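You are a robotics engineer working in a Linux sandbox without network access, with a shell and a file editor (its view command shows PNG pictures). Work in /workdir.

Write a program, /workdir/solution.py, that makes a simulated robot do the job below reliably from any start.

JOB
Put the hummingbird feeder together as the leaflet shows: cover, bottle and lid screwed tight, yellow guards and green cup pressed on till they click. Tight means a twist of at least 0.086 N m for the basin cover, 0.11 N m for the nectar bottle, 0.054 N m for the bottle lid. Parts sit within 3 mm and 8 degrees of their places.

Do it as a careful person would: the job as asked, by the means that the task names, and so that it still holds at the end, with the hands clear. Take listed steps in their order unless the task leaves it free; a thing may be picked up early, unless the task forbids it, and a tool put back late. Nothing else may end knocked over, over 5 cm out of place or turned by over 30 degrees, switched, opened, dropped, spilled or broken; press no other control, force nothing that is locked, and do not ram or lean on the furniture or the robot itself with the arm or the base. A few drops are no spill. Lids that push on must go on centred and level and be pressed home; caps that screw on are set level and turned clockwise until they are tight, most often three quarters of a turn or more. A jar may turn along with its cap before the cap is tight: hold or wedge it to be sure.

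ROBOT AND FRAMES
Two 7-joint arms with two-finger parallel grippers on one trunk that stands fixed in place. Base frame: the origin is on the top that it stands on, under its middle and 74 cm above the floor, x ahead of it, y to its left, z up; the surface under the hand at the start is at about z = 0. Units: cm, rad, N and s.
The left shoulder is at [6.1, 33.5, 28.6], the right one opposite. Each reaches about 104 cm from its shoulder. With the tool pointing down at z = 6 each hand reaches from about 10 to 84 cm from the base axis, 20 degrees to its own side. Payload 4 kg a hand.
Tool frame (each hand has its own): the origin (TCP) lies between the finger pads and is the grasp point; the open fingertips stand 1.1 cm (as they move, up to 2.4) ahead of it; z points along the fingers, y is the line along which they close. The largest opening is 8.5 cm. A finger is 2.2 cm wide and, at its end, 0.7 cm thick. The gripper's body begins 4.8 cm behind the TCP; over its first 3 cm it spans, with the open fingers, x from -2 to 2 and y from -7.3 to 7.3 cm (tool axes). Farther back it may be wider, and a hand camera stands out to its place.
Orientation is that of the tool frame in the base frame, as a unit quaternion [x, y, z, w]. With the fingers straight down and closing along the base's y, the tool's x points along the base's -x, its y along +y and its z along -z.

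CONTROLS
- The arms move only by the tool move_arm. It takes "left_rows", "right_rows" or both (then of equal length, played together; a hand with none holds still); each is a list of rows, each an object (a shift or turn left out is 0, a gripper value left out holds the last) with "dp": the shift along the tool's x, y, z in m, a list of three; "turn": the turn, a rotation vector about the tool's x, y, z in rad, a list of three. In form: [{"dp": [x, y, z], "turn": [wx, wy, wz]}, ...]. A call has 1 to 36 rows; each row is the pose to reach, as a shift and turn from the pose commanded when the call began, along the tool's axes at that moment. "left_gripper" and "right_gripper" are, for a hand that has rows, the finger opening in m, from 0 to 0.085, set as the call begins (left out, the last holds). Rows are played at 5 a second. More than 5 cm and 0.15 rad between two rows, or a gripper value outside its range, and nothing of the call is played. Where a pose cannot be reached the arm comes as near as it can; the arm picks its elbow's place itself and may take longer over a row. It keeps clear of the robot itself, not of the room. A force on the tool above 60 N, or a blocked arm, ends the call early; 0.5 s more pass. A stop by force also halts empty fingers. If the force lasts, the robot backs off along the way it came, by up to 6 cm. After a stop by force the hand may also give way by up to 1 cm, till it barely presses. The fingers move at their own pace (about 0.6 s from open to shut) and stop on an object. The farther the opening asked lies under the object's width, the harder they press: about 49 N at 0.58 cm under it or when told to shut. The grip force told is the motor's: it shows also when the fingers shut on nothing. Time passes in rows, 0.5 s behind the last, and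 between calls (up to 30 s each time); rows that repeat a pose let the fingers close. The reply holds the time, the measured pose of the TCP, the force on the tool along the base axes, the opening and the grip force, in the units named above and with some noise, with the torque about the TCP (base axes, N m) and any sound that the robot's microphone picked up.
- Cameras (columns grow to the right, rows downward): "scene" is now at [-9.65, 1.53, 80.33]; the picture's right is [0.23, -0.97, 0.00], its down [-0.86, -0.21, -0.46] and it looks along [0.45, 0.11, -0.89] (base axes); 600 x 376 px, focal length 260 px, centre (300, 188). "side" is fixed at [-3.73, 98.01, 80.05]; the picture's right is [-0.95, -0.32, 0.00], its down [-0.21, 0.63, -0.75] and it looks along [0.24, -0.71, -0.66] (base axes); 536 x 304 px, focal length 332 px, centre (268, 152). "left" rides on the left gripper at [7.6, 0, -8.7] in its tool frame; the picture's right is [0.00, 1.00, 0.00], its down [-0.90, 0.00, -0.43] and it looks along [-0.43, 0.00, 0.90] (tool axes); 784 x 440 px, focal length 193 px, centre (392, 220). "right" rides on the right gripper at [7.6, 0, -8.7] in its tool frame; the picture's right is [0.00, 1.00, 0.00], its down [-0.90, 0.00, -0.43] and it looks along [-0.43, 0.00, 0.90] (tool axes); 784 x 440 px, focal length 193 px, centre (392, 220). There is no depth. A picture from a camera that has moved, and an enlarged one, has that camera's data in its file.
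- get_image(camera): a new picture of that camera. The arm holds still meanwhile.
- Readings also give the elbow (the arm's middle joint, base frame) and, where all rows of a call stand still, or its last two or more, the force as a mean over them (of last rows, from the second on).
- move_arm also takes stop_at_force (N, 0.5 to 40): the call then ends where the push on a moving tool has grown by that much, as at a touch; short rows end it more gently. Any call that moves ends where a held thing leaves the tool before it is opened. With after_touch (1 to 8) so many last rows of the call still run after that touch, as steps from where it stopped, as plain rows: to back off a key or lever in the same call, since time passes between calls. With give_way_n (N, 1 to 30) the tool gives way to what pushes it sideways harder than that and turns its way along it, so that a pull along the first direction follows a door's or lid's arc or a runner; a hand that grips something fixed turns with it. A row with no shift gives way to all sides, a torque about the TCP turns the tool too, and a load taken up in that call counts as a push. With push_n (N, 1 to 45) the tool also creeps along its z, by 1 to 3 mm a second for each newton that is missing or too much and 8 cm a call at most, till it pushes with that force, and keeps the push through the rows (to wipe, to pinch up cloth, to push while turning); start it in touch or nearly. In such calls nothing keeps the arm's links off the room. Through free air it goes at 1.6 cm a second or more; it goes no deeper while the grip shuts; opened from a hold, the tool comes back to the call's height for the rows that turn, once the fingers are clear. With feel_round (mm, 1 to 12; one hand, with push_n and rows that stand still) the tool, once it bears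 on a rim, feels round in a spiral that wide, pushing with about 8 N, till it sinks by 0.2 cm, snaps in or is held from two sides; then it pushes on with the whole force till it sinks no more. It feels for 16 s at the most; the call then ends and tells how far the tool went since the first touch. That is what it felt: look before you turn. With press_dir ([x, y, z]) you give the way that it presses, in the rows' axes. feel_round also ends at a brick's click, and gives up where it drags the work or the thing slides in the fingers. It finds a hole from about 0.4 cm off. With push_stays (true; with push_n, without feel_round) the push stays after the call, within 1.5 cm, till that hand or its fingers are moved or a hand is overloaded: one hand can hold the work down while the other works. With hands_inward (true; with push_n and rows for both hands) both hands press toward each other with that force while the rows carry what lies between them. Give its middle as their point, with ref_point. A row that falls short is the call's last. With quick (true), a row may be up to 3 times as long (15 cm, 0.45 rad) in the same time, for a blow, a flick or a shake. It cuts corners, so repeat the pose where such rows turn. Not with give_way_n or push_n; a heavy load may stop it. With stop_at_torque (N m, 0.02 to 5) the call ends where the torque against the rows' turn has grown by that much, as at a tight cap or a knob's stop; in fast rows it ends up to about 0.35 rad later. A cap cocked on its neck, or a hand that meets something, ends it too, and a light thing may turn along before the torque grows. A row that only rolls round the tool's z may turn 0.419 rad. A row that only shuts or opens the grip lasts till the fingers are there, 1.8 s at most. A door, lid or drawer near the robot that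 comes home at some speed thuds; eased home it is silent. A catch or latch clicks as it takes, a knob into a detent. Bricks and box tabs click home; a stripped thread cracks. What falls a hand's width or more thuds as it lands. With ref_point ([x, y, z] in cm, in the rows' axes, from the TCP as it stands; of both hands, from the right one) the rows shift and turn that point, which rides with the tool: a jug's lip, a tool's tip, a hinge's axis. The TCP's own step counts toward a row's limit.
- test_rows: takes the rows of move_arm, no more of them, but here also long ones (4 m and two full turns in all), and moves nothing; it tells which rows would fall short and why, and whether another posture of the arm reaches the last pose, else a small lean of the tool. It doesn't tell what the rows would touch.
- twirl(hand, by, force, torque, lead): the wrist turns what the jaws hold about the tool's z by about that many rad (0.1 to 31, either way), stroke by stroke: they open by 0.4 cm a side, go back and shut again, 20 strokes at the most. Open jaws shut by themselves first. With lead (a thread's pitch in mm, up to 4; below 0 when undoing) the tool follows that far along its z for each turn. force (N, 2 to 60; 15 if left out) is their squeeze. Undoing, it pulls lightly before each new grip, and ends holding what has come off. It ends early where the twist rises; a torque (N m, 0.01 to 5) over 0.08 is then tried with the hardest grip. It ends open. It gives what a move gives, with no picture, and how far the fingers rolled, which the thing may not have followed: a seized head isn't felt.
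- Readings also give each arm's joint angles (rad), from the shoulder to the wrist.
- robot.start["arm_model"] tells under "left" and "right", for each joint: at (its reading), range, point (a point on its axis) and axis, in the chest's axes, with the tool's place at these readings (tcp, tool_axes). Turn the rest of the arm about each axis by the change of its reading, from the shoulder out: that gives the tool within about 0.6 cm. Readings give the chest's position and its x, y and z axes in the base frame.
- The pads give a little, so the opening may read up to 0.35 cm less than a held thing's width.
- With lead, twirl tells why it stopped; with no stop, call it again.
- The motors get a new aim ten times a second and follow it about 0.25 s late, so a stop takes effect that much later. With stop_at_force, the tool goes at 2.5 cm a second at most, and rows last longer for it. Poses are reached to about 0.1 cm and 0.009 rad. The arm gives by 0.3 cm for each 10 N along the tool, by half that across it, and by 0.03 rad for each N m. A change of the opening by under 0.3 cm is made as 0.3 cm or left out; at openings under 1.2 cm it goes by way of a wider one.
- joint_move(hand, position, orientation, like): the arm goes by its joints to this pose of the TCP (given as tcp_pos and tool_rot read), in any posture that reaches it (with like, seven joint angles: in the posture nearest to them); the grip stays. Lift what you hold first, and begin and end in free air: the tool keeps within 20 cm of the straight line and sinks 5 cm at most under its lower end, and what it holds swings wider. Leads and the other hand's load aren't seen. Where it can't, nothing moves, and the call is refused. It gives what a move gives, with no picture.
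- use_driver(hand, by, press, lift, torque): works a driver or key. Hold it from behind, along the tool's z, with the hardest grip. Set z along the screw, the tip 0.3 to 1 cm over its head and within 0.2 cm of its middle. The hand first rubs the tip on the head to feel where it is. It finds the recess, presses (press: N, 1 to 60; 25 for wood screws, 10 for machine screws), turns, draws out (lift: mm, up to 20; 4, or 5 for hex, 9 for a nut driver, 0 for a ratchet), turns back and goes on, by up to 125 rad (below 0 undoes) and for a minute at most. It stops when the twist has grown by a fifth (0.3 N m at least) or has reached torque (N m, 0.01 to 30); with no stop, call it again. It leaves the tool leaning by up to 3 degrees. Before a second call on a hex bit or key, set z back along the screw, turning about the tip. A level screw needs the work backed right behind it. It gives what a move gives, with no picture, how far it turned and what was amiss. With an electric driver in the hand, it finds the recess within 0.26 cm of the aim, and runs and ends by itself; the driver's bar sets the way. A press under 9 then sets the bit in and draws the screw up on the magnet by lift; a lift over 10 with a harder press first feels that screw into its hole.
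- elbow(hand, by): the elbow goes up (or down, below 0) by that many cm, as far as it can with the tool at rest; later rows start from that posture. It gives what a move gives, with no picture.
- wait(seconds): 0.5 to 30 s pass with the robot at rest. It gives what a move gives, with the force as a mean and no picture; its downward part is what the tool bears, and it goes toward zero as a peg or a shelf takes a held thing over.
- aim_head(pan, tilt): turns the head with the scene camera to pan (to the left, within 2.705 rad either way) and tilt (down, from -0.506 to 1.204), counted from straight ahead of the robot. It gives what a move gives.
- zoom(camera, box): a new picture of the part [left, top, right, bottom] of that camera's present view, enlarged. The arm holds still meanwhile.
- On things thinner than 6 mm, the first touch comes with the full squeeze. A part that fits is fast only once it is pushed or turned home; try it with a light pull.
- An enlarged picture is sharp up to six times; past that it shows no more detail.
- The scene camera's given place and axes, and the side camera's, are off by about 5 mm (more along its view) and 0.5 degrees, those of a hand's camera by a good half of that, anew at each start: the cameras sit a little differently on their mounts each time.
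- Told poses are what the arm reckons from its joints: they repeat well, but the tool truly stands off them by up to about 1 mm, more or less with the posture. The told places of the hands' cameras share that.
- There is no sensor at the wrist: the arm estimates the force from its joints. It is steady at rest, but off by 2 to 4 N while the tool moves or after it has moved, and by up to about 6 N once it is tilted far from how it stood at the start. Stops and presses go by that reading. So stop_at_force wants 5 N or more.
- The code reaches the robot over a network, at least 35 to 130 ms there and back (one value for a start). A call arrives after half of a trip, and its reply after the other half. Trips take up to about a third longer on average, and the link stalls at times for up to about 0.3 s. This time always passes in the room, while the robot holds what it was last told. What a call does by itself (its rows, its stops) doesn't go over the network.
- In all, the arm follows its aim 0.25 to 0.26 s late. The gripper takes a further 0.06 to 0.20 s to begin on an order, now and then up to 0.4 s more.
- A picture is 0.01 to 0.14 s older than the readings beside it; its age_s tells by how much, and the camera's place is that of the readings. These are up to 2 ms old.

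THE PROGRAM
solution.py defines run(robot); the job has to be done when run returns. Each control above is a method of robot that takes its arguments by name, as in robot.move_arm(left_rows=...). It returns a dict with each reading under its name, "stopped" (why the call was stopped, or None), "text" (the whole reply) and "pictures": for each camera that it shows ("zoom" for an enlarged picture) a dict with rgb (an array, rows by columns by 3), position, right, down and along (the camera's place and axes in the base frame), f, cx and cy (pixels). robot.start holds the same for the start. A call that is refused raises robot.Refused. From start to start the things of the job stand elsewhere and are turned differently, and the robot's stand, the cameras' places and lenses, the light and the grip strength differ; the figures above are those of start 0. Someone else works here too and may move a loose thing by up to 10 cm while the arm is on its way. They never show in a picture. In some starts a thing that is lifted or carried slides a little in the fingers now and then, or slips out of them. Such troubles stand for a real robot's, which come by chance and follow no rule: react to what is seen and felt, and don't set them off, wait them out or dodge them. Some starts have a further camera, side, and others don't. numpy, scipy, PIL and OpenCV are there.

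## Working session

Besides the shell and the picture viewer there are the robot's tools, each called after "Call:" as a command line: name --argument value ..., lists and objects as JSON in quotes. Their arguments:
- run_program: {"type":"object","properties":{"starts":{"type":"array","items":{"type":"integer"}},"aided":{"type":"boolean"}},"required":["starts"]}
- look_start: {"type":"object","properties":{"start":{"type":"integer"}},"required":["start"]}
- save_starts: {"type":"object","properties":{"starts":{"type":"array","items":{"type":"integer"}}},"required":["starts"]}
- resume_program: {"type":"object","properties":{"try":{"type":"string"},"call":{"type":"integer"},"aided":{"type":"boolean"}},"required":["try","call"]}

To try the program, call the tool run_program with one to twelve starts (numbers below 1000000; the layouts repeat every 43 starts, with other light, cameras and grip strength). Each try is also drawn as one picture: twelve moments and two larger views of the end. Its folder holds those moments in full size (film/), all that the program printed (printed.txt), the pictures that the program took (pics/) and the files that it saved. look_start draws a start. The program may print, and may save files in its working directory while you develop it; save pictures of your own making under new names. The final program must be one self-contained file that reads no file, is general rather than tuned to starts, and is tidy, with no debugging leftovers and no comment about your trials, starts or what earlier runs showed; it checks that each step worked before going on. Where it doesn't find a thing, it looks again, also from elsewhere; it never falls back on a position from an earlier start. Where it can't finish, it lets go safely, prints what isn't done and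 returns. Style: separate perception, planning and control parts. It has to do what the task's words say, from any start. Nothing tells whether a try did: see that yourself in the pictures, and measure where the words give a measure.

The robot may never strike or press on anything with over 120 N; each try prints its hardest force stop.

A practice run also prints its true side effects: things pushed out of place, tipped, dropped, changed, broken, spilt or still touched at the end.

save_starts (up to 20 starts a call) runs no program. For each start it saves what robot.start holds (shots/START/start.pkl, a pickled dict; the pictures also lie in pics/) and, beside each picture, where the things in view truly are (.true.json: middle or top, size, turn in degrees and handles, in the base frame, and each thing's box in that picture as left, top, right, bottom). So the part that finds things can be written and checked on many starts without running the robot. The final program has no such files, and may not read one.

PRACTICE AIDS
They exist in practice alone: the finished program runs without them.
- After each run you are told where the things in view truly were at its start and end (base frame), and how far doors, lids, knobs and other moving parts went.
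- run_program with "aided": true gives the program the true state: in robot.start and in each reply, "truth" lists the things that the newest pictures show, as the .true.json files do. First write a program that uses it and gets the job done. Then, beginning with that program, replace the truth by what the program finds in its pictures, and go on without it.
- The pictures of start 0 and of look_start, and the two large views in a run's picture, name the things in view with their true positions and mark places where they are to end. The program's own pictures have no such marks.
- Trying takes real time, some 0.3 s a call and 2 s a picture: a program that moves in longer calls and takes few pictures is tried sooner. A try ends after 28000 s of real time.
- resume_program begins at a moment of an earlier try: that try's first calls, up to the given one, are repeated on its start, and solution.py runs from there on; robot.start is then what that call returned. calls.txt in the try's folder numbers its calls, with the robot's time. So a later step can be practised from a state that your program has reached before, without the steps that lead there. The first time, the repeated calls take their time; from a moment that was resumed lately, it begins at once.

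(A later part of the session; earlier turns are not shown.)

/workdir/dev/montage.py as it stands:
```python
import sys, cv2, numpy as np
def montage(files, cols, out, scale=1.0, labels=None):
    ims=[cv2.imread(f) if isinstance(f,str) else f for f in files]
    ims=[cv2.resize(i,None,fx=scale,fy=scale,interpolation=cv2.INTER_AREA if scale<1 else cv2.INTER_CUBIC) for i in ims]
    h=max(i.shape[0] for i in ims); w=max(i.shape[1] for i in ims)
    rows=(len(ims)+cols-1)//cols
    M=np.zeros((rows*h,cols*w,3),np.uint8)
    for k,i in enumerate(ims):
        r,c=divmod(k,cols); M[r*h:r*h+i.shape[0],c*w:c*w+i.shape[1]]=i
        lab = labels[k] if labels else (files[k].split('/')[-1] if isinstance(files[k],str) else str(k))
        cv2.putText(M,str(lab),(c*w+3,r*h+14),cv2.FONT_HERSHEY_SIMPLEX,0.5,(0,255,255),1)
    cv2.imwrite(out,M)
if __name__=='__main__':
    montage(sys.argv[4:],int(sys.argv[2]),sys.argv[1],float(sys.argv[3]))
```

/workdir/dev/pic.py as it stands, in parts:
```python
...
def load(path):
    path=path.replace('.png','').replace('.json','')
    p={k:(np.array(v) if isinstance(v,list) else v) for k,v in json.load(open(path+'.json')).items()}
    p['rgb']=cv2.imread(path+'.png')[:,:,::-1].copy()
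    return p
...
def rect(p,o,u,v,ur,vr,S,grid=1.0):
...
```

```bash
cd /workdir && cat dev/per.py && cat dev/e_top2.py | head -80 && cat dev/e_body.py && ls runs/042_start0/pics runs/017_start24/pics && python3 dev/layouts.py | cut -c1-220
```

```text
import numpy as np, cv2
from scipy.optimize import least_squares
from scipy.spatial.transform import Rotation as Rot
def rotm(w): return Rot.from_rotvec(w).as_matrix()
class View:
    def __init__(s,p):
        s.rgb=p['rgb']; s.c=np.array(p['position'],float); s.R=np.column_stack([p['right'],p['down'],p['along']]); s.f=p['f']; s.pp=np.array([p['cx'],p['cy']])-0.5
    def project(s,X,mount=np.zeros(6)):
        d=((X-s.c)@s.R-mount[:3])@rotm(mount[3:])
        return s.pp+s.f*d[...,:2]/d[...,2:]
def circle(r,z,n=48,c=(0,0)):
    a=np.arange(n)*2*np.pi/n
    return np.column_stack([c[0]+r*np.cos(a),c[1]+r*np.sin(a),np.full(n,z)])
def sample(img,uv):
    uv=np.asarray(uv,np.float32)
    return cv2.remap(img,uv[...,0],uv[...,1],cv2.INTER_LINEAR,borderMode=cv2.BORDER_REPLICATE)
def run(robot):
    b=B(robot); s=robot.start; chest=shift(*s['chest position']); K={h:Kinematics(s['arm_model'][h],chest) for h in HANDS}
    def jq(h,q):
        T=K[h].forward(q)[0][0]
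        return b.call('joint_move',hand=h,position=list(T[:3,3]),orientation=list(Rotation.from_matrix(T[:3,:3]).as_quat()),like=list(q))
    def jt(h,T,sw=0.):
        q,ok=K[h].refine(K[h].seed(T[None],sw),T[None]); assert ok[0]; print('q',q[0].round(2)); jq(h,q[0])
    def mv(h,T,**k): return b.move(h,T[:3,3],T[:3,:3],**k)
    h='right'; C=np.array([33.3,18.6,0]); c,t=find(b,h,'ant moat'); b.move(h,b.pose(h)[0]+[0,0,8])
    jt(h,pointing_down(c+[0,0,13],3.3)); c,t=find(b,h,'ant moat'); b.zoom(h,c+[0,0,3],10); b.move(h,c+[0,0,3.9],step=1.5); b.grip(h,0,5); st(b,h,'top'); b.move(h,c+[0,0,26]); c2,t=find(b,h,'ant moat'); e=c2-b.pose(h)[0]*[1,1,0]; print(e)
    b.move(h,[33,5,27]); b.move(h,C+[0,0,25]); C,t=find(b,h,'bottle lid'); b.zoom(h,C+[0,0,19],10); b.move(h,C-e+[0,0,22.6]); b.zoom(h,C+[0,0,19],10)
    b.move(h,C-e+[0,0,20.5],step=0.2,stop_at_force=5); st(b,h,'down'); b.pic(h); tr(b,'ant moat','bottle lid')
    for n in (10,20,30):
        r=b.call('move_arm',right_rows=[{}]*5,push_n=n); st(b,h,'push%d'%n); extra(r); b.pic(h); tr(b,'ant moat','bottle lid')
    b.grip(h,6.5); b.move(h,b.pose(h)[0]+[0,0,8]); b.zoom(h,C+[0,0,19],12); b.pic(h); tr(b,'ant moat','bottle lid')
def run(robot):
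    b=B(robot); s=robot.start; chest=shift(*s['chest position']); K={h:Kinematics(s['arm_model'][h],chest) for h in HANDS}
    def jq(h,q):
        T=K[h].forward(q)[0][0]
        return b.call('joint_move',hand=h,position=list(T[:3,3]),orientation=list(Rotation.from_matrix(T[:3,:3]).as_quat()),like=list(q))
    def jt(h,T,sw=0.):
        q,ok=K[h].refine(K[h].seed(T[None],sw),T[None]); assert ok[0]; print('q',q[0].round(2)); jq(h,q[0])
    b.move('left',b.pose('left')[0]+[-5,10,12]); jq('left',K['left'].signs*np.array([0.0,0.1,0,0.55,0,1.9,0]))
    jt('right',pointing_down([36,0,22],0.0,0.5)); b.pic('right')
    jt('right',pointing_down([28,-8,22],-0.3,0.9)); b.pic('right')
    jq('right',K['right'].signs*np.array([0.5,0.1,0,0.55,0,1.9,0]))
    b.call('zoom',camera='side',box=[200,60,536,304])
    jt('left',pointing_down([30,22,15],np.pi)); b.call('zoom',camera='side',box=[150,60,420,250]); b.grip('left',2)
    jt('right',pointing_down([30,-15,26],np.pi/2,-1.0)); b.pic('right'); b.zoom('right',[30,22,25],45); print(b.pose('left'))
    jt('left',pointing_down([30,22,15],np.pi/2*3)); b.zoom('right',[30,22,25],45); b.grip('left',8.5);  b.zoom('right',[30,22,25],45); print(b.pose('left'))
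    for h in HANDS:
        for w in (8.5,5,2): b.grip(h,w); b.call('zoom',camera=h,box=[292,170,492,330]); print(h,b.last[h+'_grip_width'])
runs/017_start24/pics:
000_left.json
000_left.png
000_right.json
000_right.png
000_scene.json
000_scene.png
000_side.json
000_side.png
006_scene.json
006_scene.png
007_left.json
007_left.png
008_right.json
008_right.png
010_right.json
010_right.png
013_right.json
013_right.png

runs/042_start0/pics:
000_left.json
000_left.png
000_right.json
000_right.png
000_scene.json
000_scene.png
000_side.json
000_side.png
006_right.json
006_right.png
008_right.json
008_right.png
011_zoom.json
011_zoom.png
014_zoom.json
014_zoom.png
018_right.json
018_right.png
019_zoom.json
019_zoom.png
022_zoom.json
022_zoom.png
024_zoom.json
024_zoom.png
026_zoom.json
026_zoom.png
029_zoom.json
029_zoom.png
031_zoom.json
031_zoom.png
033_zoom.json
033_zoom.png
036_zoom.json
036_zoom.png
038_zoom.json
038_zoom.png
0 16 [('feeder basin', [32.6, 19.2, 1.7], 0), ('perch ring', [36.8, 41.0, 0.5], 0), ('basin cover', [30.6, 60.6, 1.5], 0)] []
1 16 [('feeder basin', [18.5, 26.9, 1.7], 0), ('perch ring', [30.0, 46.5, 0.5], 0), ('basin cover', [20.5, 72.0, 1.5], 0)] []
2 16 [('feeder basin', [29.6, 20.5, 1.7], 0), ('perch ring', [29.7, 42.0, 0.5], 0), ('basin cover', [31.8, 64.1, 1.5], 0)] []
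3 16 [('feeder basin', [51.8, 1.4, 1.7], 0), ('perch ring', [76.6, 10.1, 0.5], 0), ('basin cover', [95.7, -7.9, 1.5], 0)] []
4 15 [('feeder basin', [42.3, -10.8, 1.7], 0), ('perch ring', [64.6, 9.7, 0.5], 0), ('basin cover', [91.3, -8.4, 1.5], 0)] []
5 16 [('feeder basin', [34.4, 21.0, 1.7], 0), ('perch ring', [36.4, 45.2, 0.5], 0), ('basin cover', [32.9, 67.2, 1.5], 0)] []
6 16 [('feeder basin', [18.8, 18.0, 1.7], 0), ('perch ring', [23.9, 41.8, 0.5], 0), ('basin cover', [19.9, 60.7, 1.5], 0)] []
7 16 [('feeder basin', [20.9, 27.0, 1.7], 0), ('perch ring', [26.8, 45.1, 0.5], 0), ('basin cover', [32.5, 64.2, 1.5], 0)] []
8 16 [('feeder basin', [33.2, 29.6, 1.7], 0), ('perch ring', [49.4, 39.8, 0.5], 0), ('basin cover', [61.4, 56.2, 1.5], 0)] []
9 16 [('feeder basin', [36.2, 9.5, 1.7], 0), ('perch ring', [26.3, 39.3, 0.5], 0), ('basin cover', [33.3, 61.2, 1.5], 0)] []
10 16 [('feeder basin', [52.5, 0.7, 1.7], 0), ('perch ring', [72.2, -2.4, 0.5], 0), ('basin cover', [94.4, 7.7, 1.5], 0)] []
11 16 [('feeder basin', [54.0, 7.8, 1.7], 0), ('perch ring', [75.5, 7.5, 0.5], 0), ('basin cover', [96.7, -7.2, 1.5], 0)] []
12 16 [('feeder basin', [14.7, 22.0, 1.7], 0), ('perch ring', [47.0, 27.7, 0.5], 0), ('basin cover', [64.8, 45.0, 1.5], 0)] []
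13 16 [('feeder basin', [25.3, 25.9, 1.7], 0), ('perch ring', [29.6, 48.4, 0.5], 0), ('basin cover', [37.7, 70.8, 1.5], 0)] []
14 16 [('feeder basin', [31.0, 29.8, 1.7], 0), ('perch ring', [57.6, 37.3, 0.5], 0), ('basin cover', [71.3, 54.7, 1.5], 0)] []
15 16 [('feeder basin', [19.2, 18.8, 1.7], 0), ('perch ring', [38.5, 30.8, 0.5], 0), ('basin cover', [36.3, 57.0, 1.5], 0)] []
16 15 [('feeder basin', [27.0, 20.9, 1.7], 0), ('perch ring', [39.4, 52.8, 0.5], 0), ('basin cover', [30.2, 74.6, 1.5], 0)] []
17 15 [('feeder basin', [44.9, 2.6, 1.7], 0), ('perch ring', [65.4, -0.8, 0.5], 0), ('basin cover', [95.8, 6.5, 1.5], 0)] []
18 16 [('feeder basin', [30.5, 20.8, 1.7], 0), ('perch ring', [29.5, 44.6, 0.5], 0), ('basin cover', [27.5, 65.9, 1.5], 0)] []
19 16 [('feeder basin', [51.3, -2.8, 1.7], 0), ('perch ring', [72.5, 6.9, 0.5], 0), ('basin cover', [101.0, 7.5, 1.5], 0)] []
20 16 [('feeder basin', [18.1, 13.7, 1.7], 0), ('perch ring', [24.7, 34.9, 0.5], 0), ('basin cover', [7.6, 57.6, 1.5], 0)] []
21 16 [('feeder basin', [34.4, 32.8, 1.7], 0), ('perch ring', [29.2, 53.5, 0.5], 0), ('basin cover', [33.3, 75.4, 1.5], 0)] []
22 16 [('feeder basin', [67.7, 15.3, 1.7], 0), ('perch ring', [69.9, -5.8, 0.5], 0), ('basin cover', [94.0, 0.9, 1.5], 0)] []
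23 16 [('feeder basin', [55.4, 5.3, 1.7], 0), ('perch ring', [77.1, 1.2, 0.5], 0), ('basin cover', [99.4, 0.5, 1.5], 0)] []
24 16 [('feeder basin', [36.4, 7.4, 1.7], 0), ('perch ring', [51.4, 21.6, 0.5], 0), ('basin cover', [43.1, 47.6, 1.5], 0)] []
25 16 [('feeder basin', [36.0, 23.4, 1.7], 0), ('perch ring', [44.0, 43.6, 0.5], 0), ('basin cover', [69.8, 62.4, 1.5], 0)] []
26 16 [('feeder basin', [52.7, 0.4, 1.7], 0), ('perch ring', [75.7, 4.2, 0.5], 0), ('basin cover', [98.1, 5.2, 1.5], 0)] []
27 16 [('feeder basin', [53.7, 0.4, 1.7], 0), ('perch ring', [74.7, 2.1, 0.5], 0), ('basin cover', [96.3, 5.3, 1.5], 0)] []
28 16 [('feeder basin', [13.2, 16.0, 1.7], 0), ('perch ring', [34.6, 34.7, 0.5], 0), ('basin cover', [30.4, 59.5, 1.5], 0)] []
29 16 [('feeder basin', [40.8, 12.8, 1.7], 0), ('perch ring', [20.6, 22.5, 0.5], 0), ('basin cover', [22.2, 58.4, 1.5], 0)] []
30 16 [('feeder basin', [22.3, 14.4, 1.7], 0), ('perch ring', [27.9, 36.1, 0.5], 0), ('basin cover', [8.2, 59.5, 1.5], 0)] []
31 16 [('feeder basin', [49.8, 6.1, 1.7], 0), ('perch ring', [75.6, -2.4, 0.5], 0), ('basin cover', [94.6, -11.4, 1.5], 0)] []
32 16 [('feeder basin', [13.8, 16.4, 1.7], 0), ('perch ring', [34.4, 34.4, 0.5], 0), ('basin cover', [26.0, 68.1, 1.5], 0)] []
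33 16 [('feeder basin', [17.7, 16.5, 1.7], 0), ('perch ring', [37.8, 49.3, 0.5], 0), ('basin cover', [16.3, 57.2, 1.5], 0)] []
34 16 [('feeder basin', [40.6, 51.3, 1.7], 0), ('perch ring', [55.7, 30.6, 0.5], 0), ('basin cover', [65.7, 58.2, 1.5], 0)] []
35 16 [('feeder basin', [28.3, 18.2, 1.7], 0), ('perch ring', [21.9, 39.8, 0.5], 0), ('basin cover', [27.5, 64.8, 1.5], 0)] []
36 16 [('feeder basin', [26.2, 24.1, 1.7], 0), ('perch ring', [28.1, 43.1, 0.5], 0), ('basin cover', [24.7, 68.4, 1.5], 0)] []
37 15 [('feeder basin', [52.3, 12.2, 1.7], 0), ('perch ring', [71.4, 9.2, 0.5], 0), ('basin cover', [100.8, 8.3, 1.5], 0)] []
38 16 [('feeder basin', [43.8, 10.8, 1.7], 0), ('perch ring', [55.6, -8.1, 0.5], 0), ('basin cover', [85.4, -5.5, 1.5], 0)] []
39 16 [('feeder basin', [33.2, 18.3, 1.7], 0), ('perch ring', [24.9, 36.5, 0.5], 0), ('basin cover', [34.5, 66.6, 1.5], 0)] []
40 16 [('feeder basin', [49.6, -10.4, 1.7], 0), ('perch ring', [67.3, 9.6, 0.5], 0), ('basin cover', [95.1, -5.7, 1.5], 0)] []
41 16 [('feeder basin', [60.2, -8.0, 1.7], 0), ('perch ring', [70.5, 21.0, 0.5], 0), ('basin cover', [91.4, -5.4, 1.5], 0)] []
42 16 [('feeder basin', [49.8, 2.8, 1.7], 0), ('perch ring', [71.6, 3.6, 0.5], 0), ('basin cover', [92.1, 7.6, 1.5], 0)] []
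```

View /workdir/view/m.png

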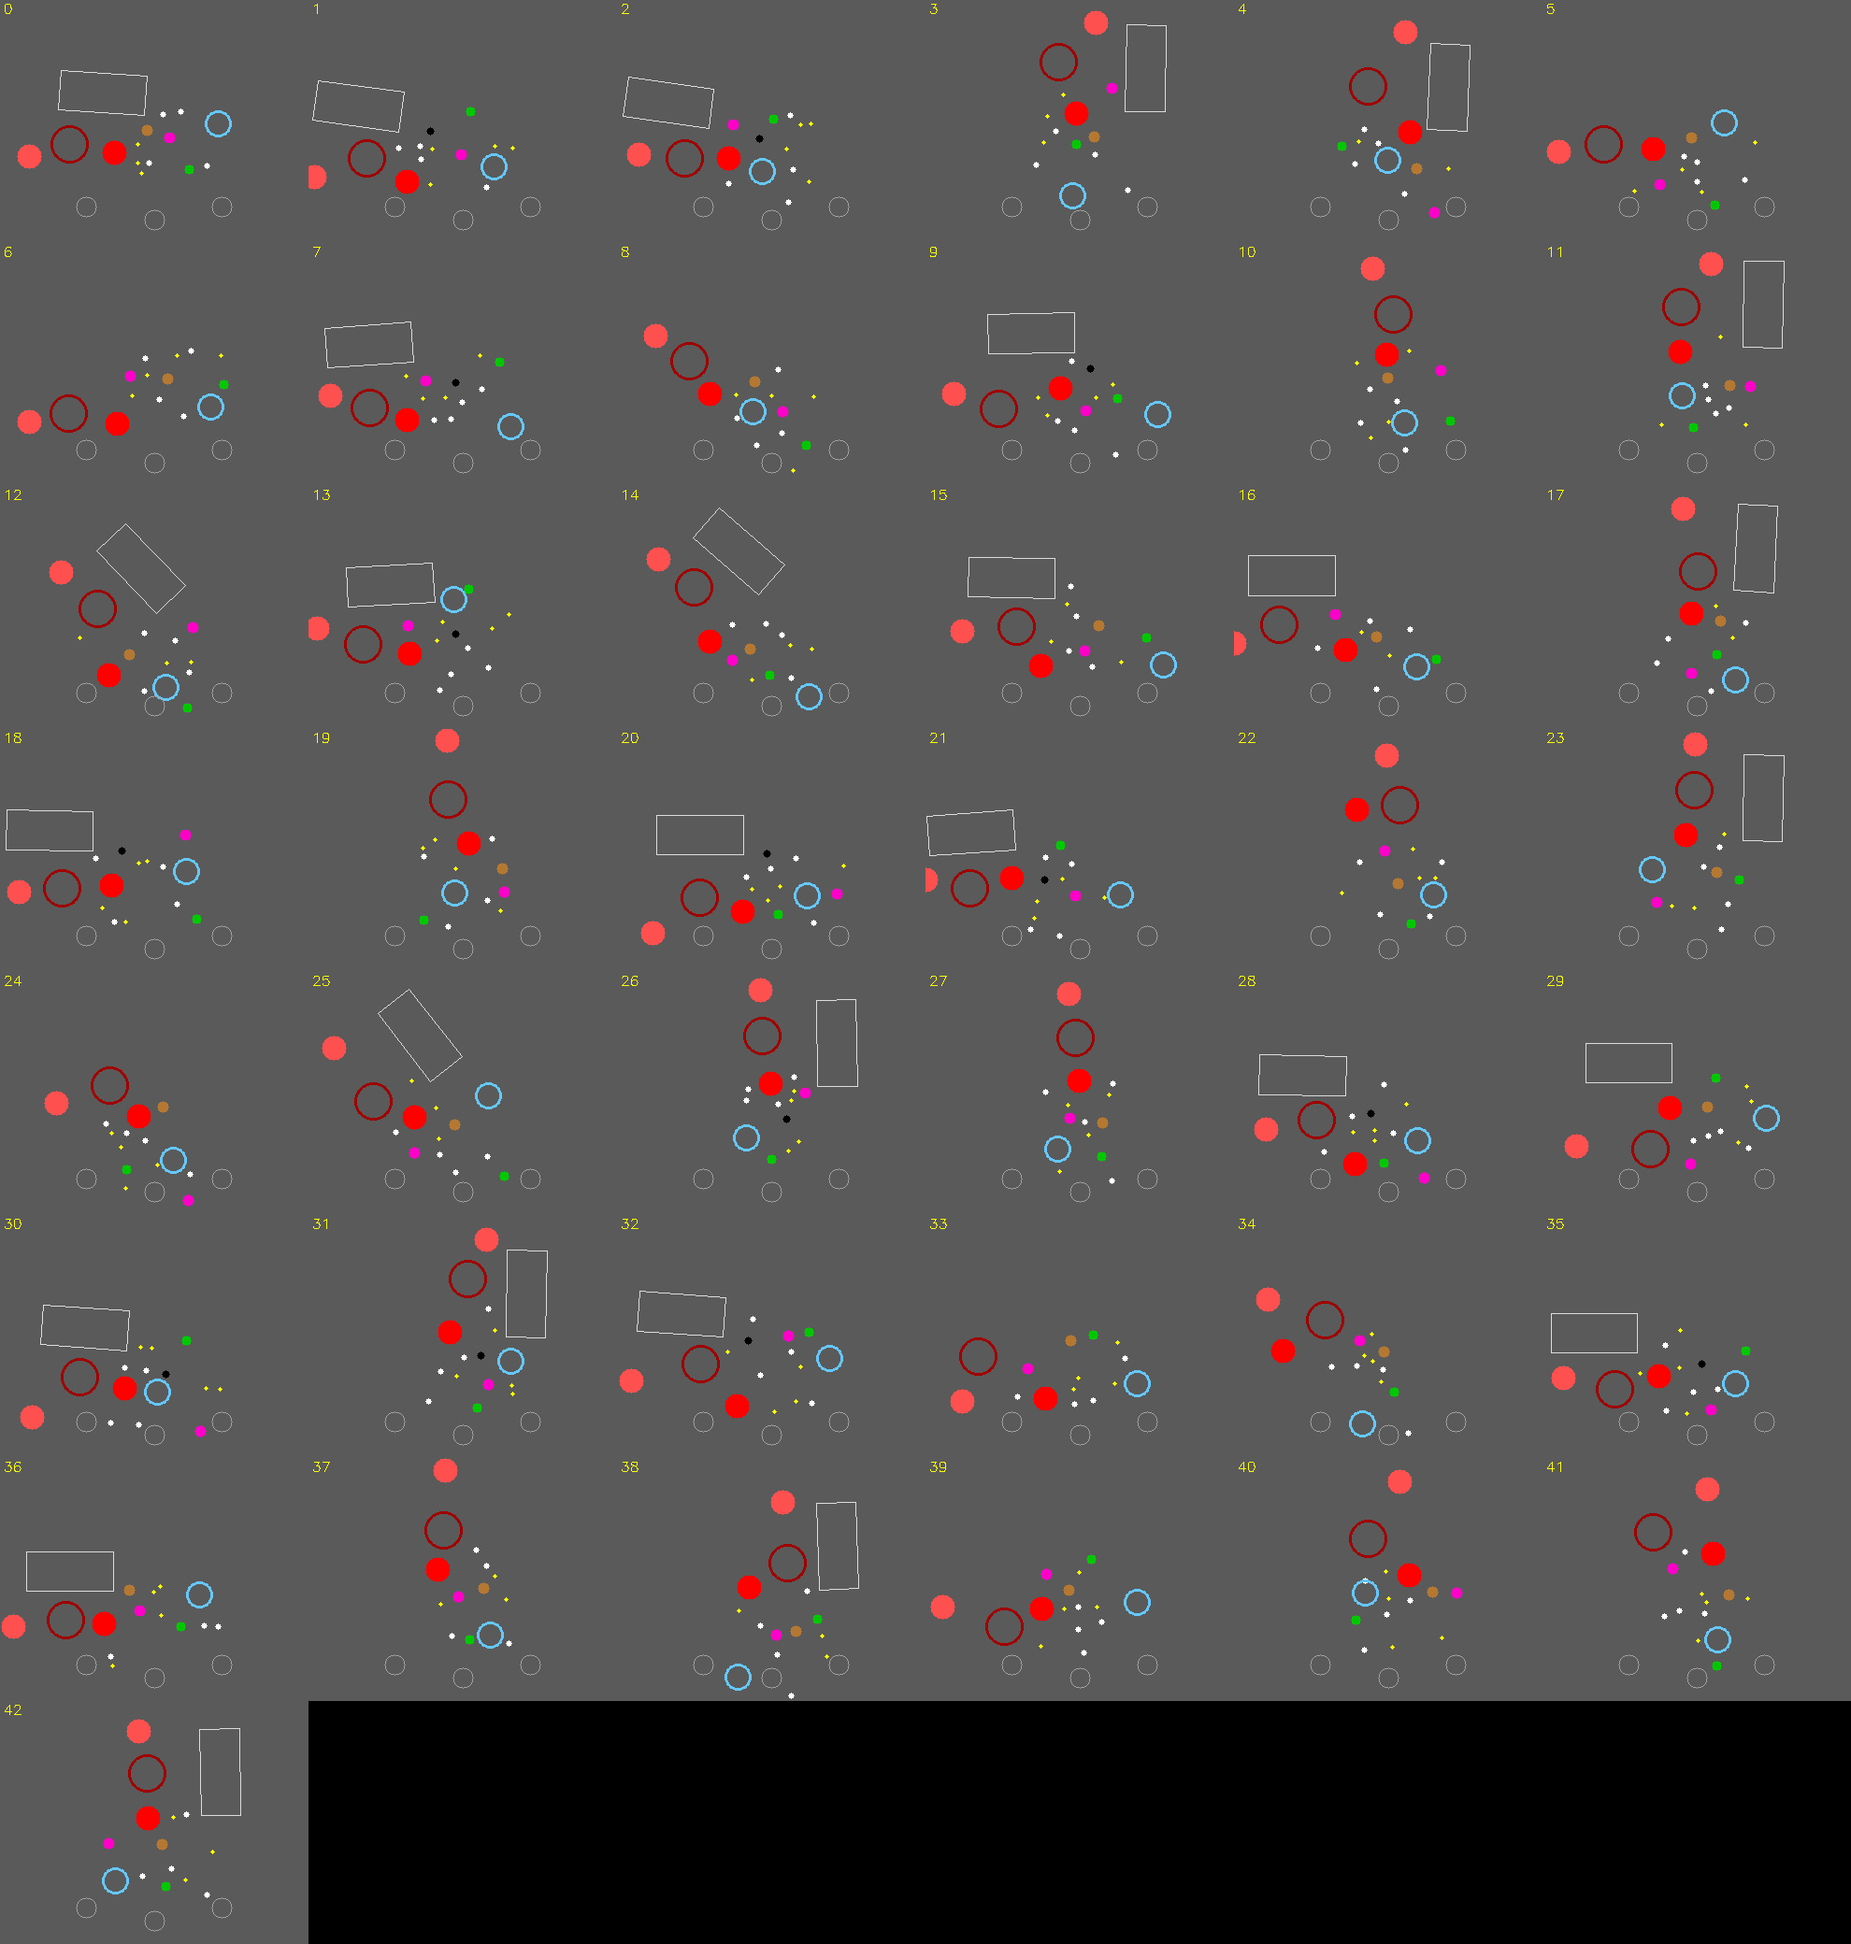

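```bash
cd /workdir && cat runs/042_start0/printed.txt | tail -30; cat > /tmp/m1.py <<'E'
import sys; sys.path.insert(0,'dev')
from pic import *; from montage import montage
d='runs/042_start0/pics/'
a=rect(load(d+'022_zoom'),[30,22,15],[1,0,0],[0,0,1],(-16,16),(-4,32),22,2.0)
b=rect(load(d+'024_zoom'),[30,22,15],[1,0,0],[0,0,1],(-16,16),(-4,32),22,2.0)
c=rect(load(d+'019_zoom'),[30,22,15],[1,0,0],[0,0,1],(-16,16),(-4,32),22,2.0)
montage([c,a,b],3,'view/m.png',0.9,labels=[19,22,24])
print(load(d+'019_zoom')['position'])
E
python3 /tmp/m1.py
```

```text
q [ 0.63  0.69  0.    1.28 -0.29  1.59 -0.58]
q [ 0.37  0.64  0.    1.66 -0.51  1.61 -0.48]
q [ 0.42  0.15  0.    2.3  -0.    0.69  2.72]
q [-0.33  0.22  0.    2.38 -1.    1.24  2.6 ]
(array([30.03, 22.02, 14.99]), array([[-0.999998, -0.002   ,  0.      ],
       [-0.002   ,  0.999998,  0.      ],
       [-0.      ,  0.      , -1.      ]]))
q [ 0.42  0.15  0.    2.3  -0.    0.69  1.15]
(array([29.96, 21.97, 15.  ]), array([[-0.00282985, -0.999995  ,  0.00141242],
       [-0.999995  ,  0.00282785, -0.00141642],
       [ 0.00141242, -0.00141642, -0.999998  ]]))
left 8.51
left 4.99
left 2.0
right 8.51
right 4.99
right 2.0
[ 30.1  -18.09  37.07]
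```

View /workdir/view/m.png

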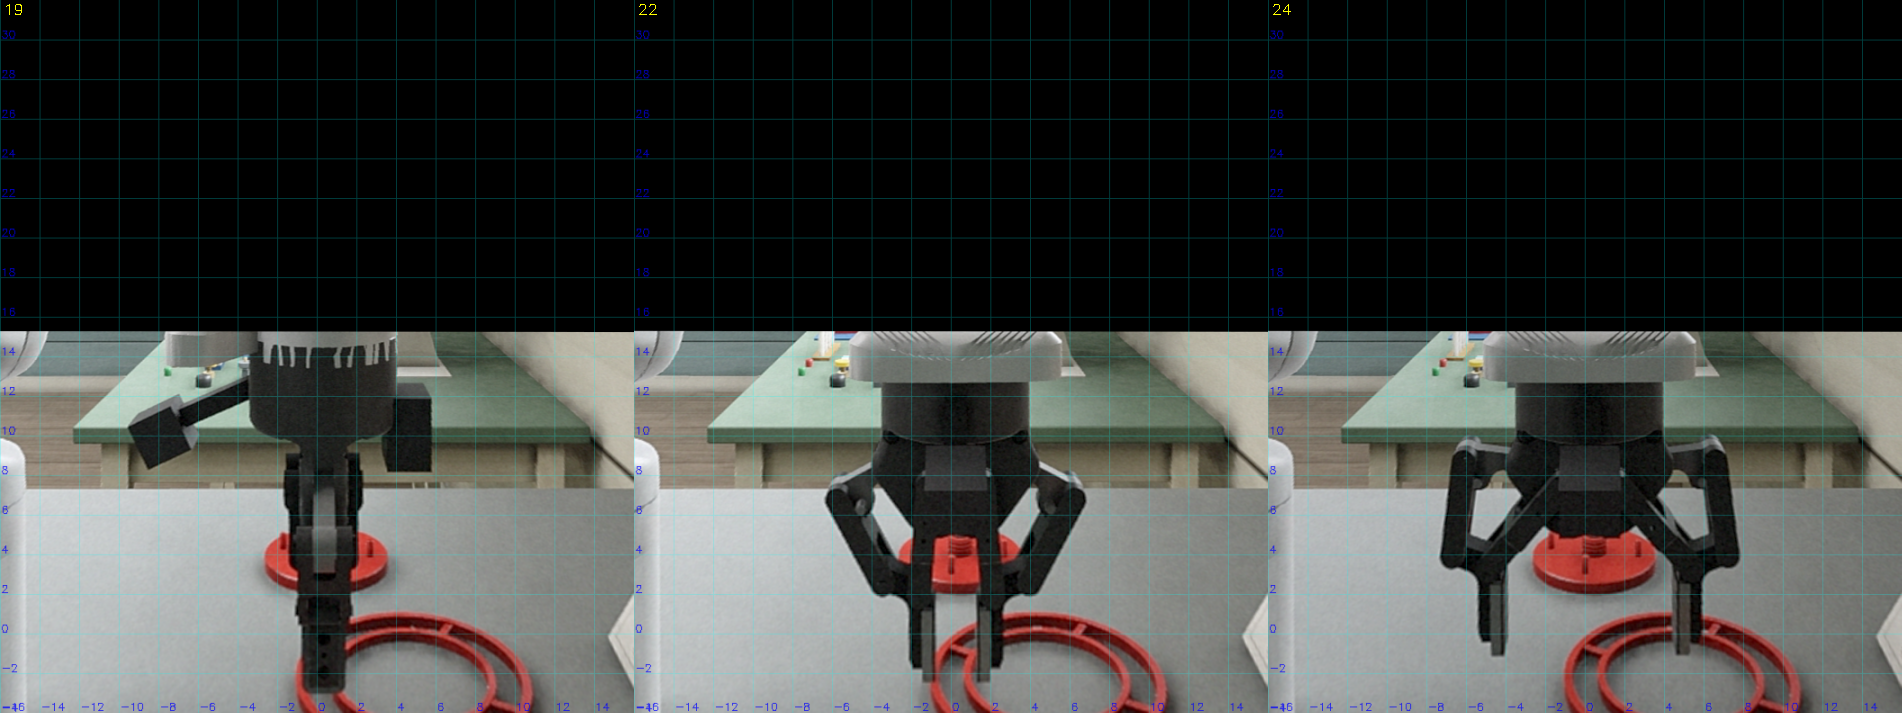

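```bash
cd /workdir && cat > /tmp/m1.py <<'E'
import sys; sys.path.insert(0,'dev')
from pic import *; from montage import montage
d='runs/042_start0/pics/'
a=rect(load(d+'011_zoom'),[0,0,0],[1,0,0],[0,0,1],(-20,20),(-8,45),12,4.0)
b=rect(load(d+'006_right'),[0,0,0],[0,1,0],[0,0,1],(-20,20),(-8,45),12,4.0)
c=rect(load(d+'011_zoom'),[0,0,0],[1,0,0],[0,1,0],(-20,20),(-20,33),12,4.0)
e=rect(load(d+'008_right'),[0,0,0],[1,0,0],[0,1,0],(-20,20),(-20,33),12,4.0)
montage([a,b,c,e],4,'view/m.png',0.95)
E
python3 /tmp/m1.py
```

```text
(no output)
```

View /workdir/view/m.png

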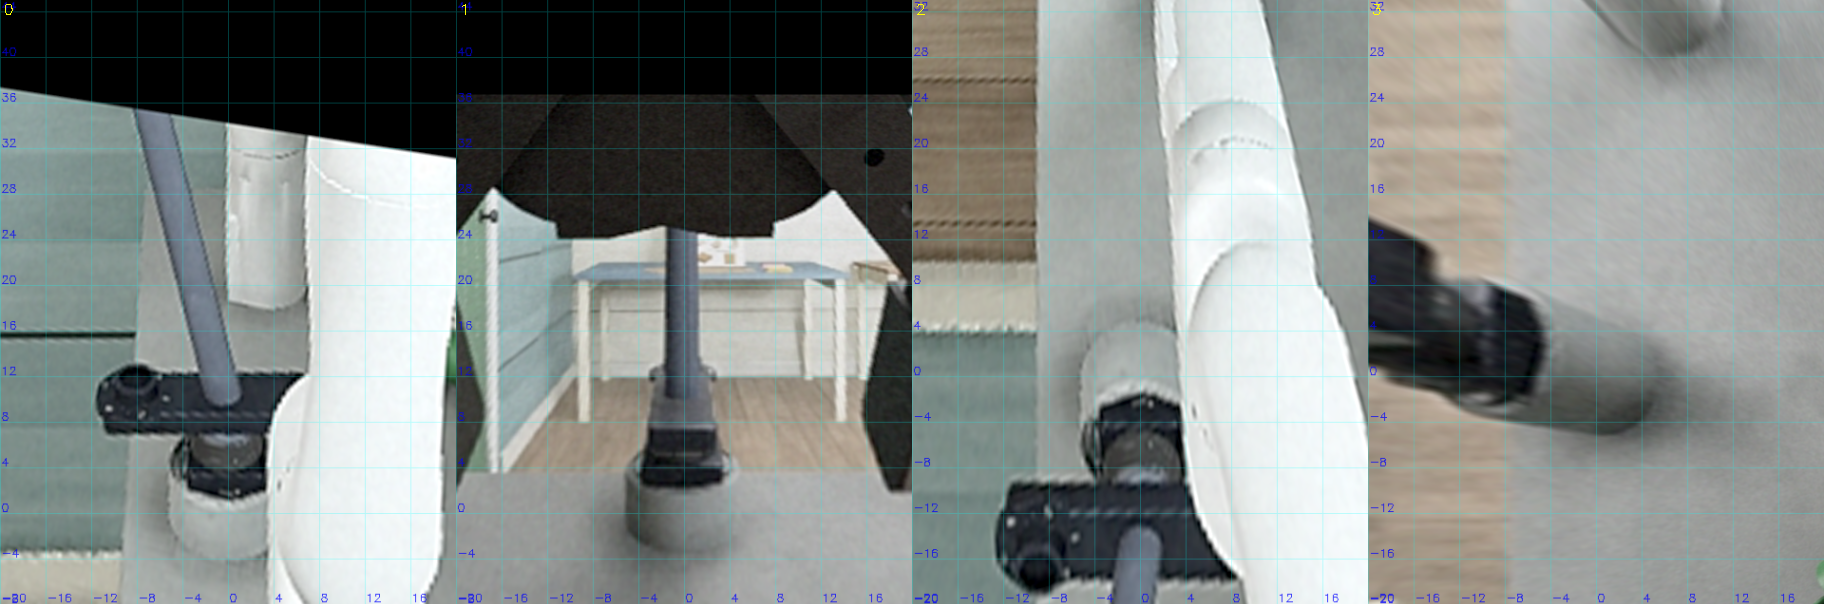

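View /workdir/runs/017_start24/pics/006_scene.png

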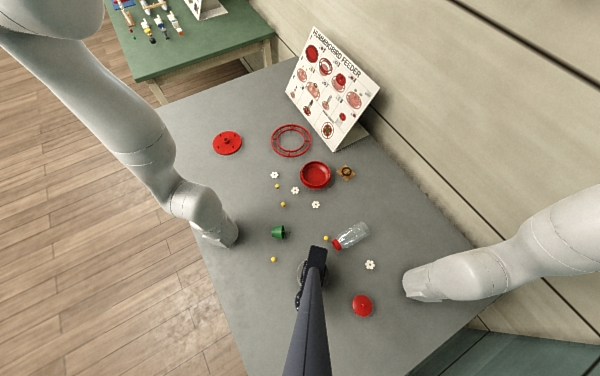

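```bash
cd /workdir
cat > /tmp/m1.py <<'E'
import sys,glob; sys.path.insert(0,'dev')
from pic import *; from montage import montage
p=load('runs/017_start24/pics/006_scene')
for uv in [(318,247),(310,246),(327,248)]:
    d=p['along']+p['right']*(uv[0]-p['cx'])/p['f']+p['down']*(uv[1]-p['cy'])/p['f']
    print(p['position']+d*(11.5-p['position'][2])/d[2])
for r in ['006','007','012','013','018','035','037','039','040','041']:
    fs=sorted(glob.glob(f'runs/{r}_start0/pics/*.png'))
    print(r,len(fs),[(f.split('/')[-1][:-4],cv2.imread(f).shape[:2]) for f in fs if 'zoom' in f][-6:])
E
python3 /tmp/m1.py; ls runs/041_start0/pics | grep png | tr '\n' ' '
```

```text
[ 6.56868986  0.28045209 11.5       ]
[ 6.27311602  2.62729949 11.5       ]
[ 6.93556506 -2.34178329 11.5       ]
006 20 [('062_zoom', (440, 784)), ('067_zoom', (440, 784)), ('072_zoom', (440, 784)), ('077_zoom', (440, 784)), ('082_zoom', (440, 784)), ('087_zoom', (440, 784))]
007 27 [('115_zoom', (440, 784)), ('126_zoom', (440, 784)), ('128_zoom', (440, 784)), ('130_zoom', (440, 784)), ('133_zoom', (440, 784)), ('135_zoom', (440, 784))]
012 38 [('143_zoom', (440, 784)), ('163_zoom', (440, 784)), ('164_zoom', (440, 784)), ('187_zoom', (440, 784)), ('188_zoom', (440, 784)), ('201_zoom', (440, 784))]
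013 23 [('207_zoom', (440, 784)), ('214_zoom', (440, 784)), ('217_zoom', (440, 784)), ('220_zoom', (440, 784)), ('225_zoom', (440, 784)), ('226_zoom', (440, 784))]
018 9 [('203_zoom', (440, 784)), ('205_zoom', (440, 784))]
035 6 [('202_zoom', (440, 784)), ('208_zoom', (440, 784))]
037 13 [('228_zoom', (440, 784)), ('235_zoom', (440, 784)), ('240_zoom', (440, 784)), ('242_zoom', (440, 784)), ('249_zoom', (440, 784)), ('251_zoom', (440, 784))]
039 31 [('290_zoom', (440, 784)), ('304_zoom', (440, 784)), ('339_zoom', (440, 784))]
040 30 [('380_zoom', (440, 784)), ('387_zoom', (440, 784)), ('396_zoom', (440, 784)), ('404_zoom', (440, 784)), ('406_zoom', (440, 784)), ('418_zoom', (440, 784))]
041 14 [('400_zoom', (440, 784)), ('408_zoom', (440, 784)), ('410_zoom', (440, 784)), ('421_zoom', (440, 784))]
394_right.png 395_right.png 399_right.png 400_zoom.png 404_right.png 407_right.png 408_zoom.png 410_zoom.png 412_right.png 414_right.png 416_right.png 418_right.png 421_zoom.png 422_right.png 
```

```bash
cd /workdir && python3 dev/montage.py view/m.png 3 0.8 runs/012_start0/pics/{143,163,187,201}_zoom.png runs/018_start0/pics/203_zoom.png runs/037_start0/pics/{228,249}_zoom.png runs/039_start0/pics/290_zoom.png runs/040_start0/pics/{380,387}_zoom.png runs/041_start0/pics/{408,421}_zoom.png; cat runs/041_start0/pics/408_zoom.json; grep -h zoom runs/041_start0/calls.txt | tail -3
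```

```text
{"position": [25.82, 17.34, 33.58], "right": [-0.159, 0.9873, 0.003], "down": [0.8908, 0.1421, 0.4316], "along": [0.4258, 0.0712, -0.902], "f": 725.8, "cx": 397.6, "cy": 199.3, "age_s": 0.029}354 546.7 s zoom
356 547.7 s zoom
367 558.1 s zoom
```

View /workdir/view/m.png

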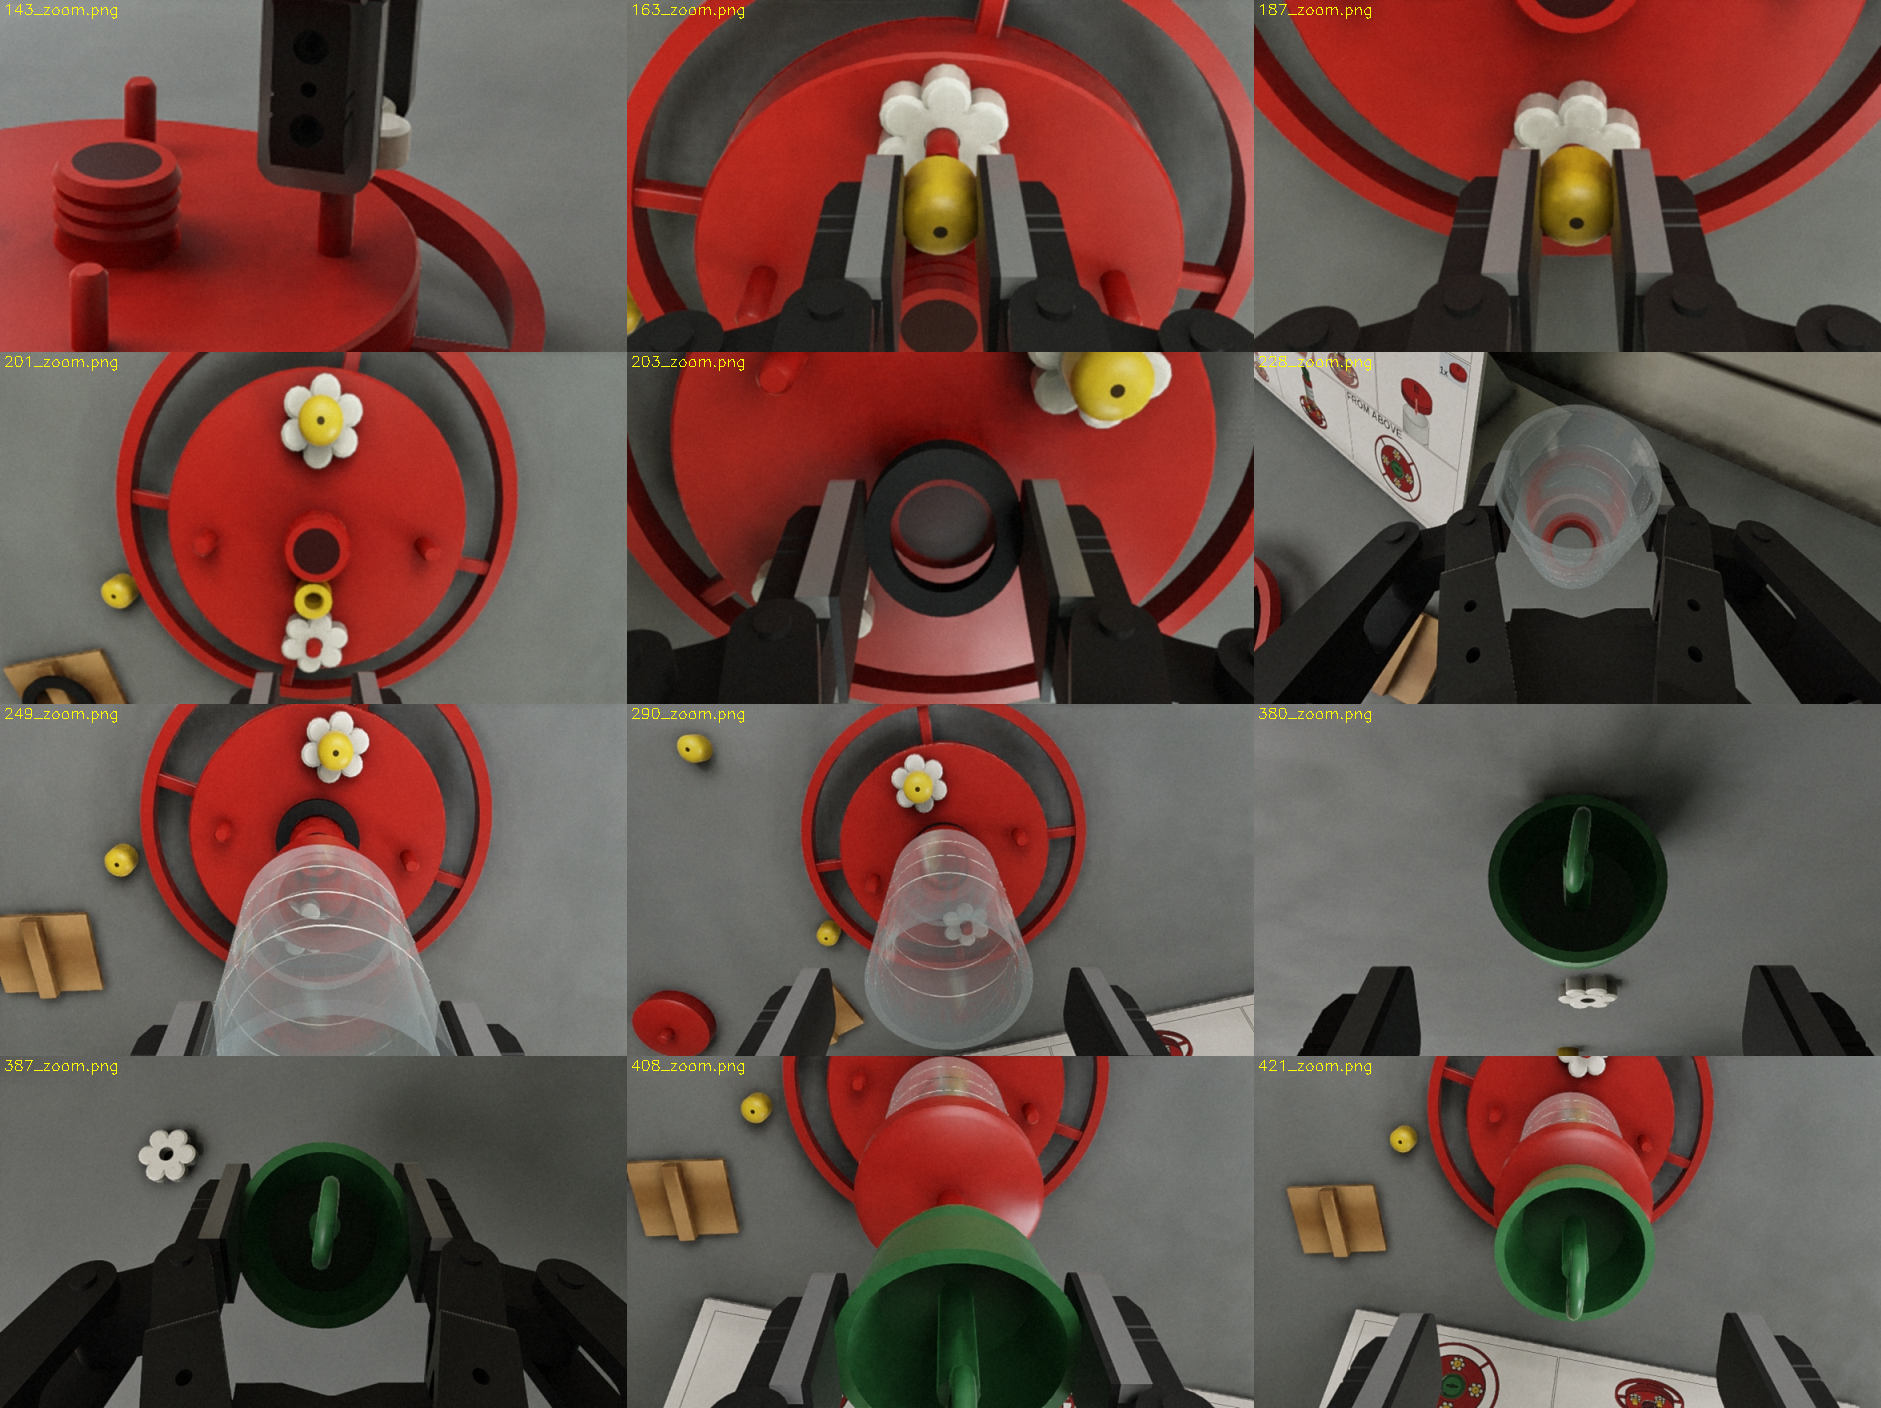

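```bash
cd /workdir && python3 dev/montage.py view/m.png 4 0.62 runs/017_start24/pics/{007_left,008_right,010_right,013_right}.png shots/{3,9,14,20,22,27,30,33,37,41,12,16}/pics/000_scene.png; python3 - <<'E'
import json,glob
print(json.load(open('/workdir/shots/3/pics/000_scene.true.json')))
E
```

```text
{'time_s': 0.0, 'things': [{'name': 'feeder basin', 'centre': [51.8, 1.4, 1.7], 'size': [12.4, 12.4, 3.4], 'yaw': 178.0, 'tilt': 0, 'foot_top_z': [0.0, 3.4], 'box': [278, 146, 312, 174]}, {'name': 'perch ring', 'centre': [76.6, 10.1, 0.5], 'size': [17.4, 17.4, 1.0], 'yaw': -103.0, 'tilt': 0, 'foot_top_z': [0.0, 1.0], 'box': [258, 101, 295, 131]}, {'name': 'port flower', 'centre': [42.8, 11.5, 0.4], 'size': [3.0, 2.7, 0.8], 'yaw': 3.0, 'tilt': 0, 'foot_top_z': [0.0, 0.8], 'box': [263, 178, 271, 186]}, {'name': 'port flower', 'centre': [31.6, -7.6, 0.4], 'size': [3.0, 2.7, 0.8], 'yaw': 50.0, 'tilt': 0, 'foot_top_z': [0.0, 0.8], 'box': [317, 206, 326, 214]}, {'name': 'port flower', 'centre': [14.2, -23.3, 0.4], 'size': [3.0, 2.7, 0.8], 'yaw': 161.0, 'tilt': 0, 'foot_top_z': [0.0, 0.8], 'box': [371, 256, 381, 266]}, {'name': 'port flower', 'centre': [26.8, 21.2, 0.4], 'size': [3.0, 2.7, 0.8], 'yaw': -142.0, 'tilt': 0, 'foot_top_z': [0.0, 0.8], 'box': [230, 219, 239, 227]}, {'name': 'seal ring', 'centre': [40.1, -6.9, 1.5], 'size': [4.0, 4.0, 0.4], 'yaw': -173.0, 'tilt': 0, 'foot_top_z': [1.3, 1.7], 'box': [313, 182, 324, 192]}, {'name': 'basin cover', 'centre': [95.7, -7.9, 1.5], 'size': [12.3, 12.3, 2.9], 'yaw': -94.0, 'tilt': 0, 'foot_top_z': [0.0, 2.9], 'box': [302, 76, 329, 96]}, {'name': 'bee guard', 'centre': [37.6, 17.3, 0.7], 'size': [1.5, 1.5, 1.4], 'yaw': -78.0, 'tilt': 0, 'foot_top_z': [0.0, 1.4]}, {'name': 'bee guard', 'centre': [50.1, 15.8, 0.7], 'size': [1.5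, 1.5, 1.4], 'yaw': -171.0, 'tilt': 0, 'foot_top_z': [0.0, 1.4]}, {'name': 'bee guard', 'centre': [60.6, 7.9, 0.7], 'size': [1.5, 1.5, 1.4], 'yaw': 77.0, 'tilt': 0, 'foot_top_z': [0.0, 1.4]}, {'name': 'nectar bottle', 'centre': [11.7, 3.4, 2.6], 'size': [5.2, 5.2, 12.5], 'yaw': 50.0, 'tilt': 90, 'foot_top_z': [0.0, 5.2], 'box': [264, 253, 310, 278]}, {'name': 'bottle lid', 'centre': [63.8, -15.9, 1.2], 'size': [6.0, 6.0, 2.4], 'yaw': -166.0, 'tilt': 0, 'foot_top_z': [0.0, 2.4], 'box': [331, 131, 346, 145]}, {'name': 'ant moat', 'centre': [36.5, 1.7, 2.4], 'size': [5.0, 5.0, 6.6], 'yaw': -144.0, 'tilt': 81, 'foot_top_z': [-0.9, 5.7], 'box': [285, 187, 305, 202]}, {'name': 'drying block', 'centre': [40.1, -6.9, 0.7], 'size': [6.0, 5.0, 1.3], 'yaw': -173.0, 'tilt': 0, 'foot_top_z': [0.0, 1.3], 'box': [310, 181, 327, 197]}, {'name': 'leaflet', 'centre': [73.5, -32.1, 13.3], 'size': [42.0, 19.3, 26.5], 'yaw': 179.0, 'tilt': 0, 'foot_top_z': [0.0, 26.5], 'box': [347, 52, 425, 161]}]}
```

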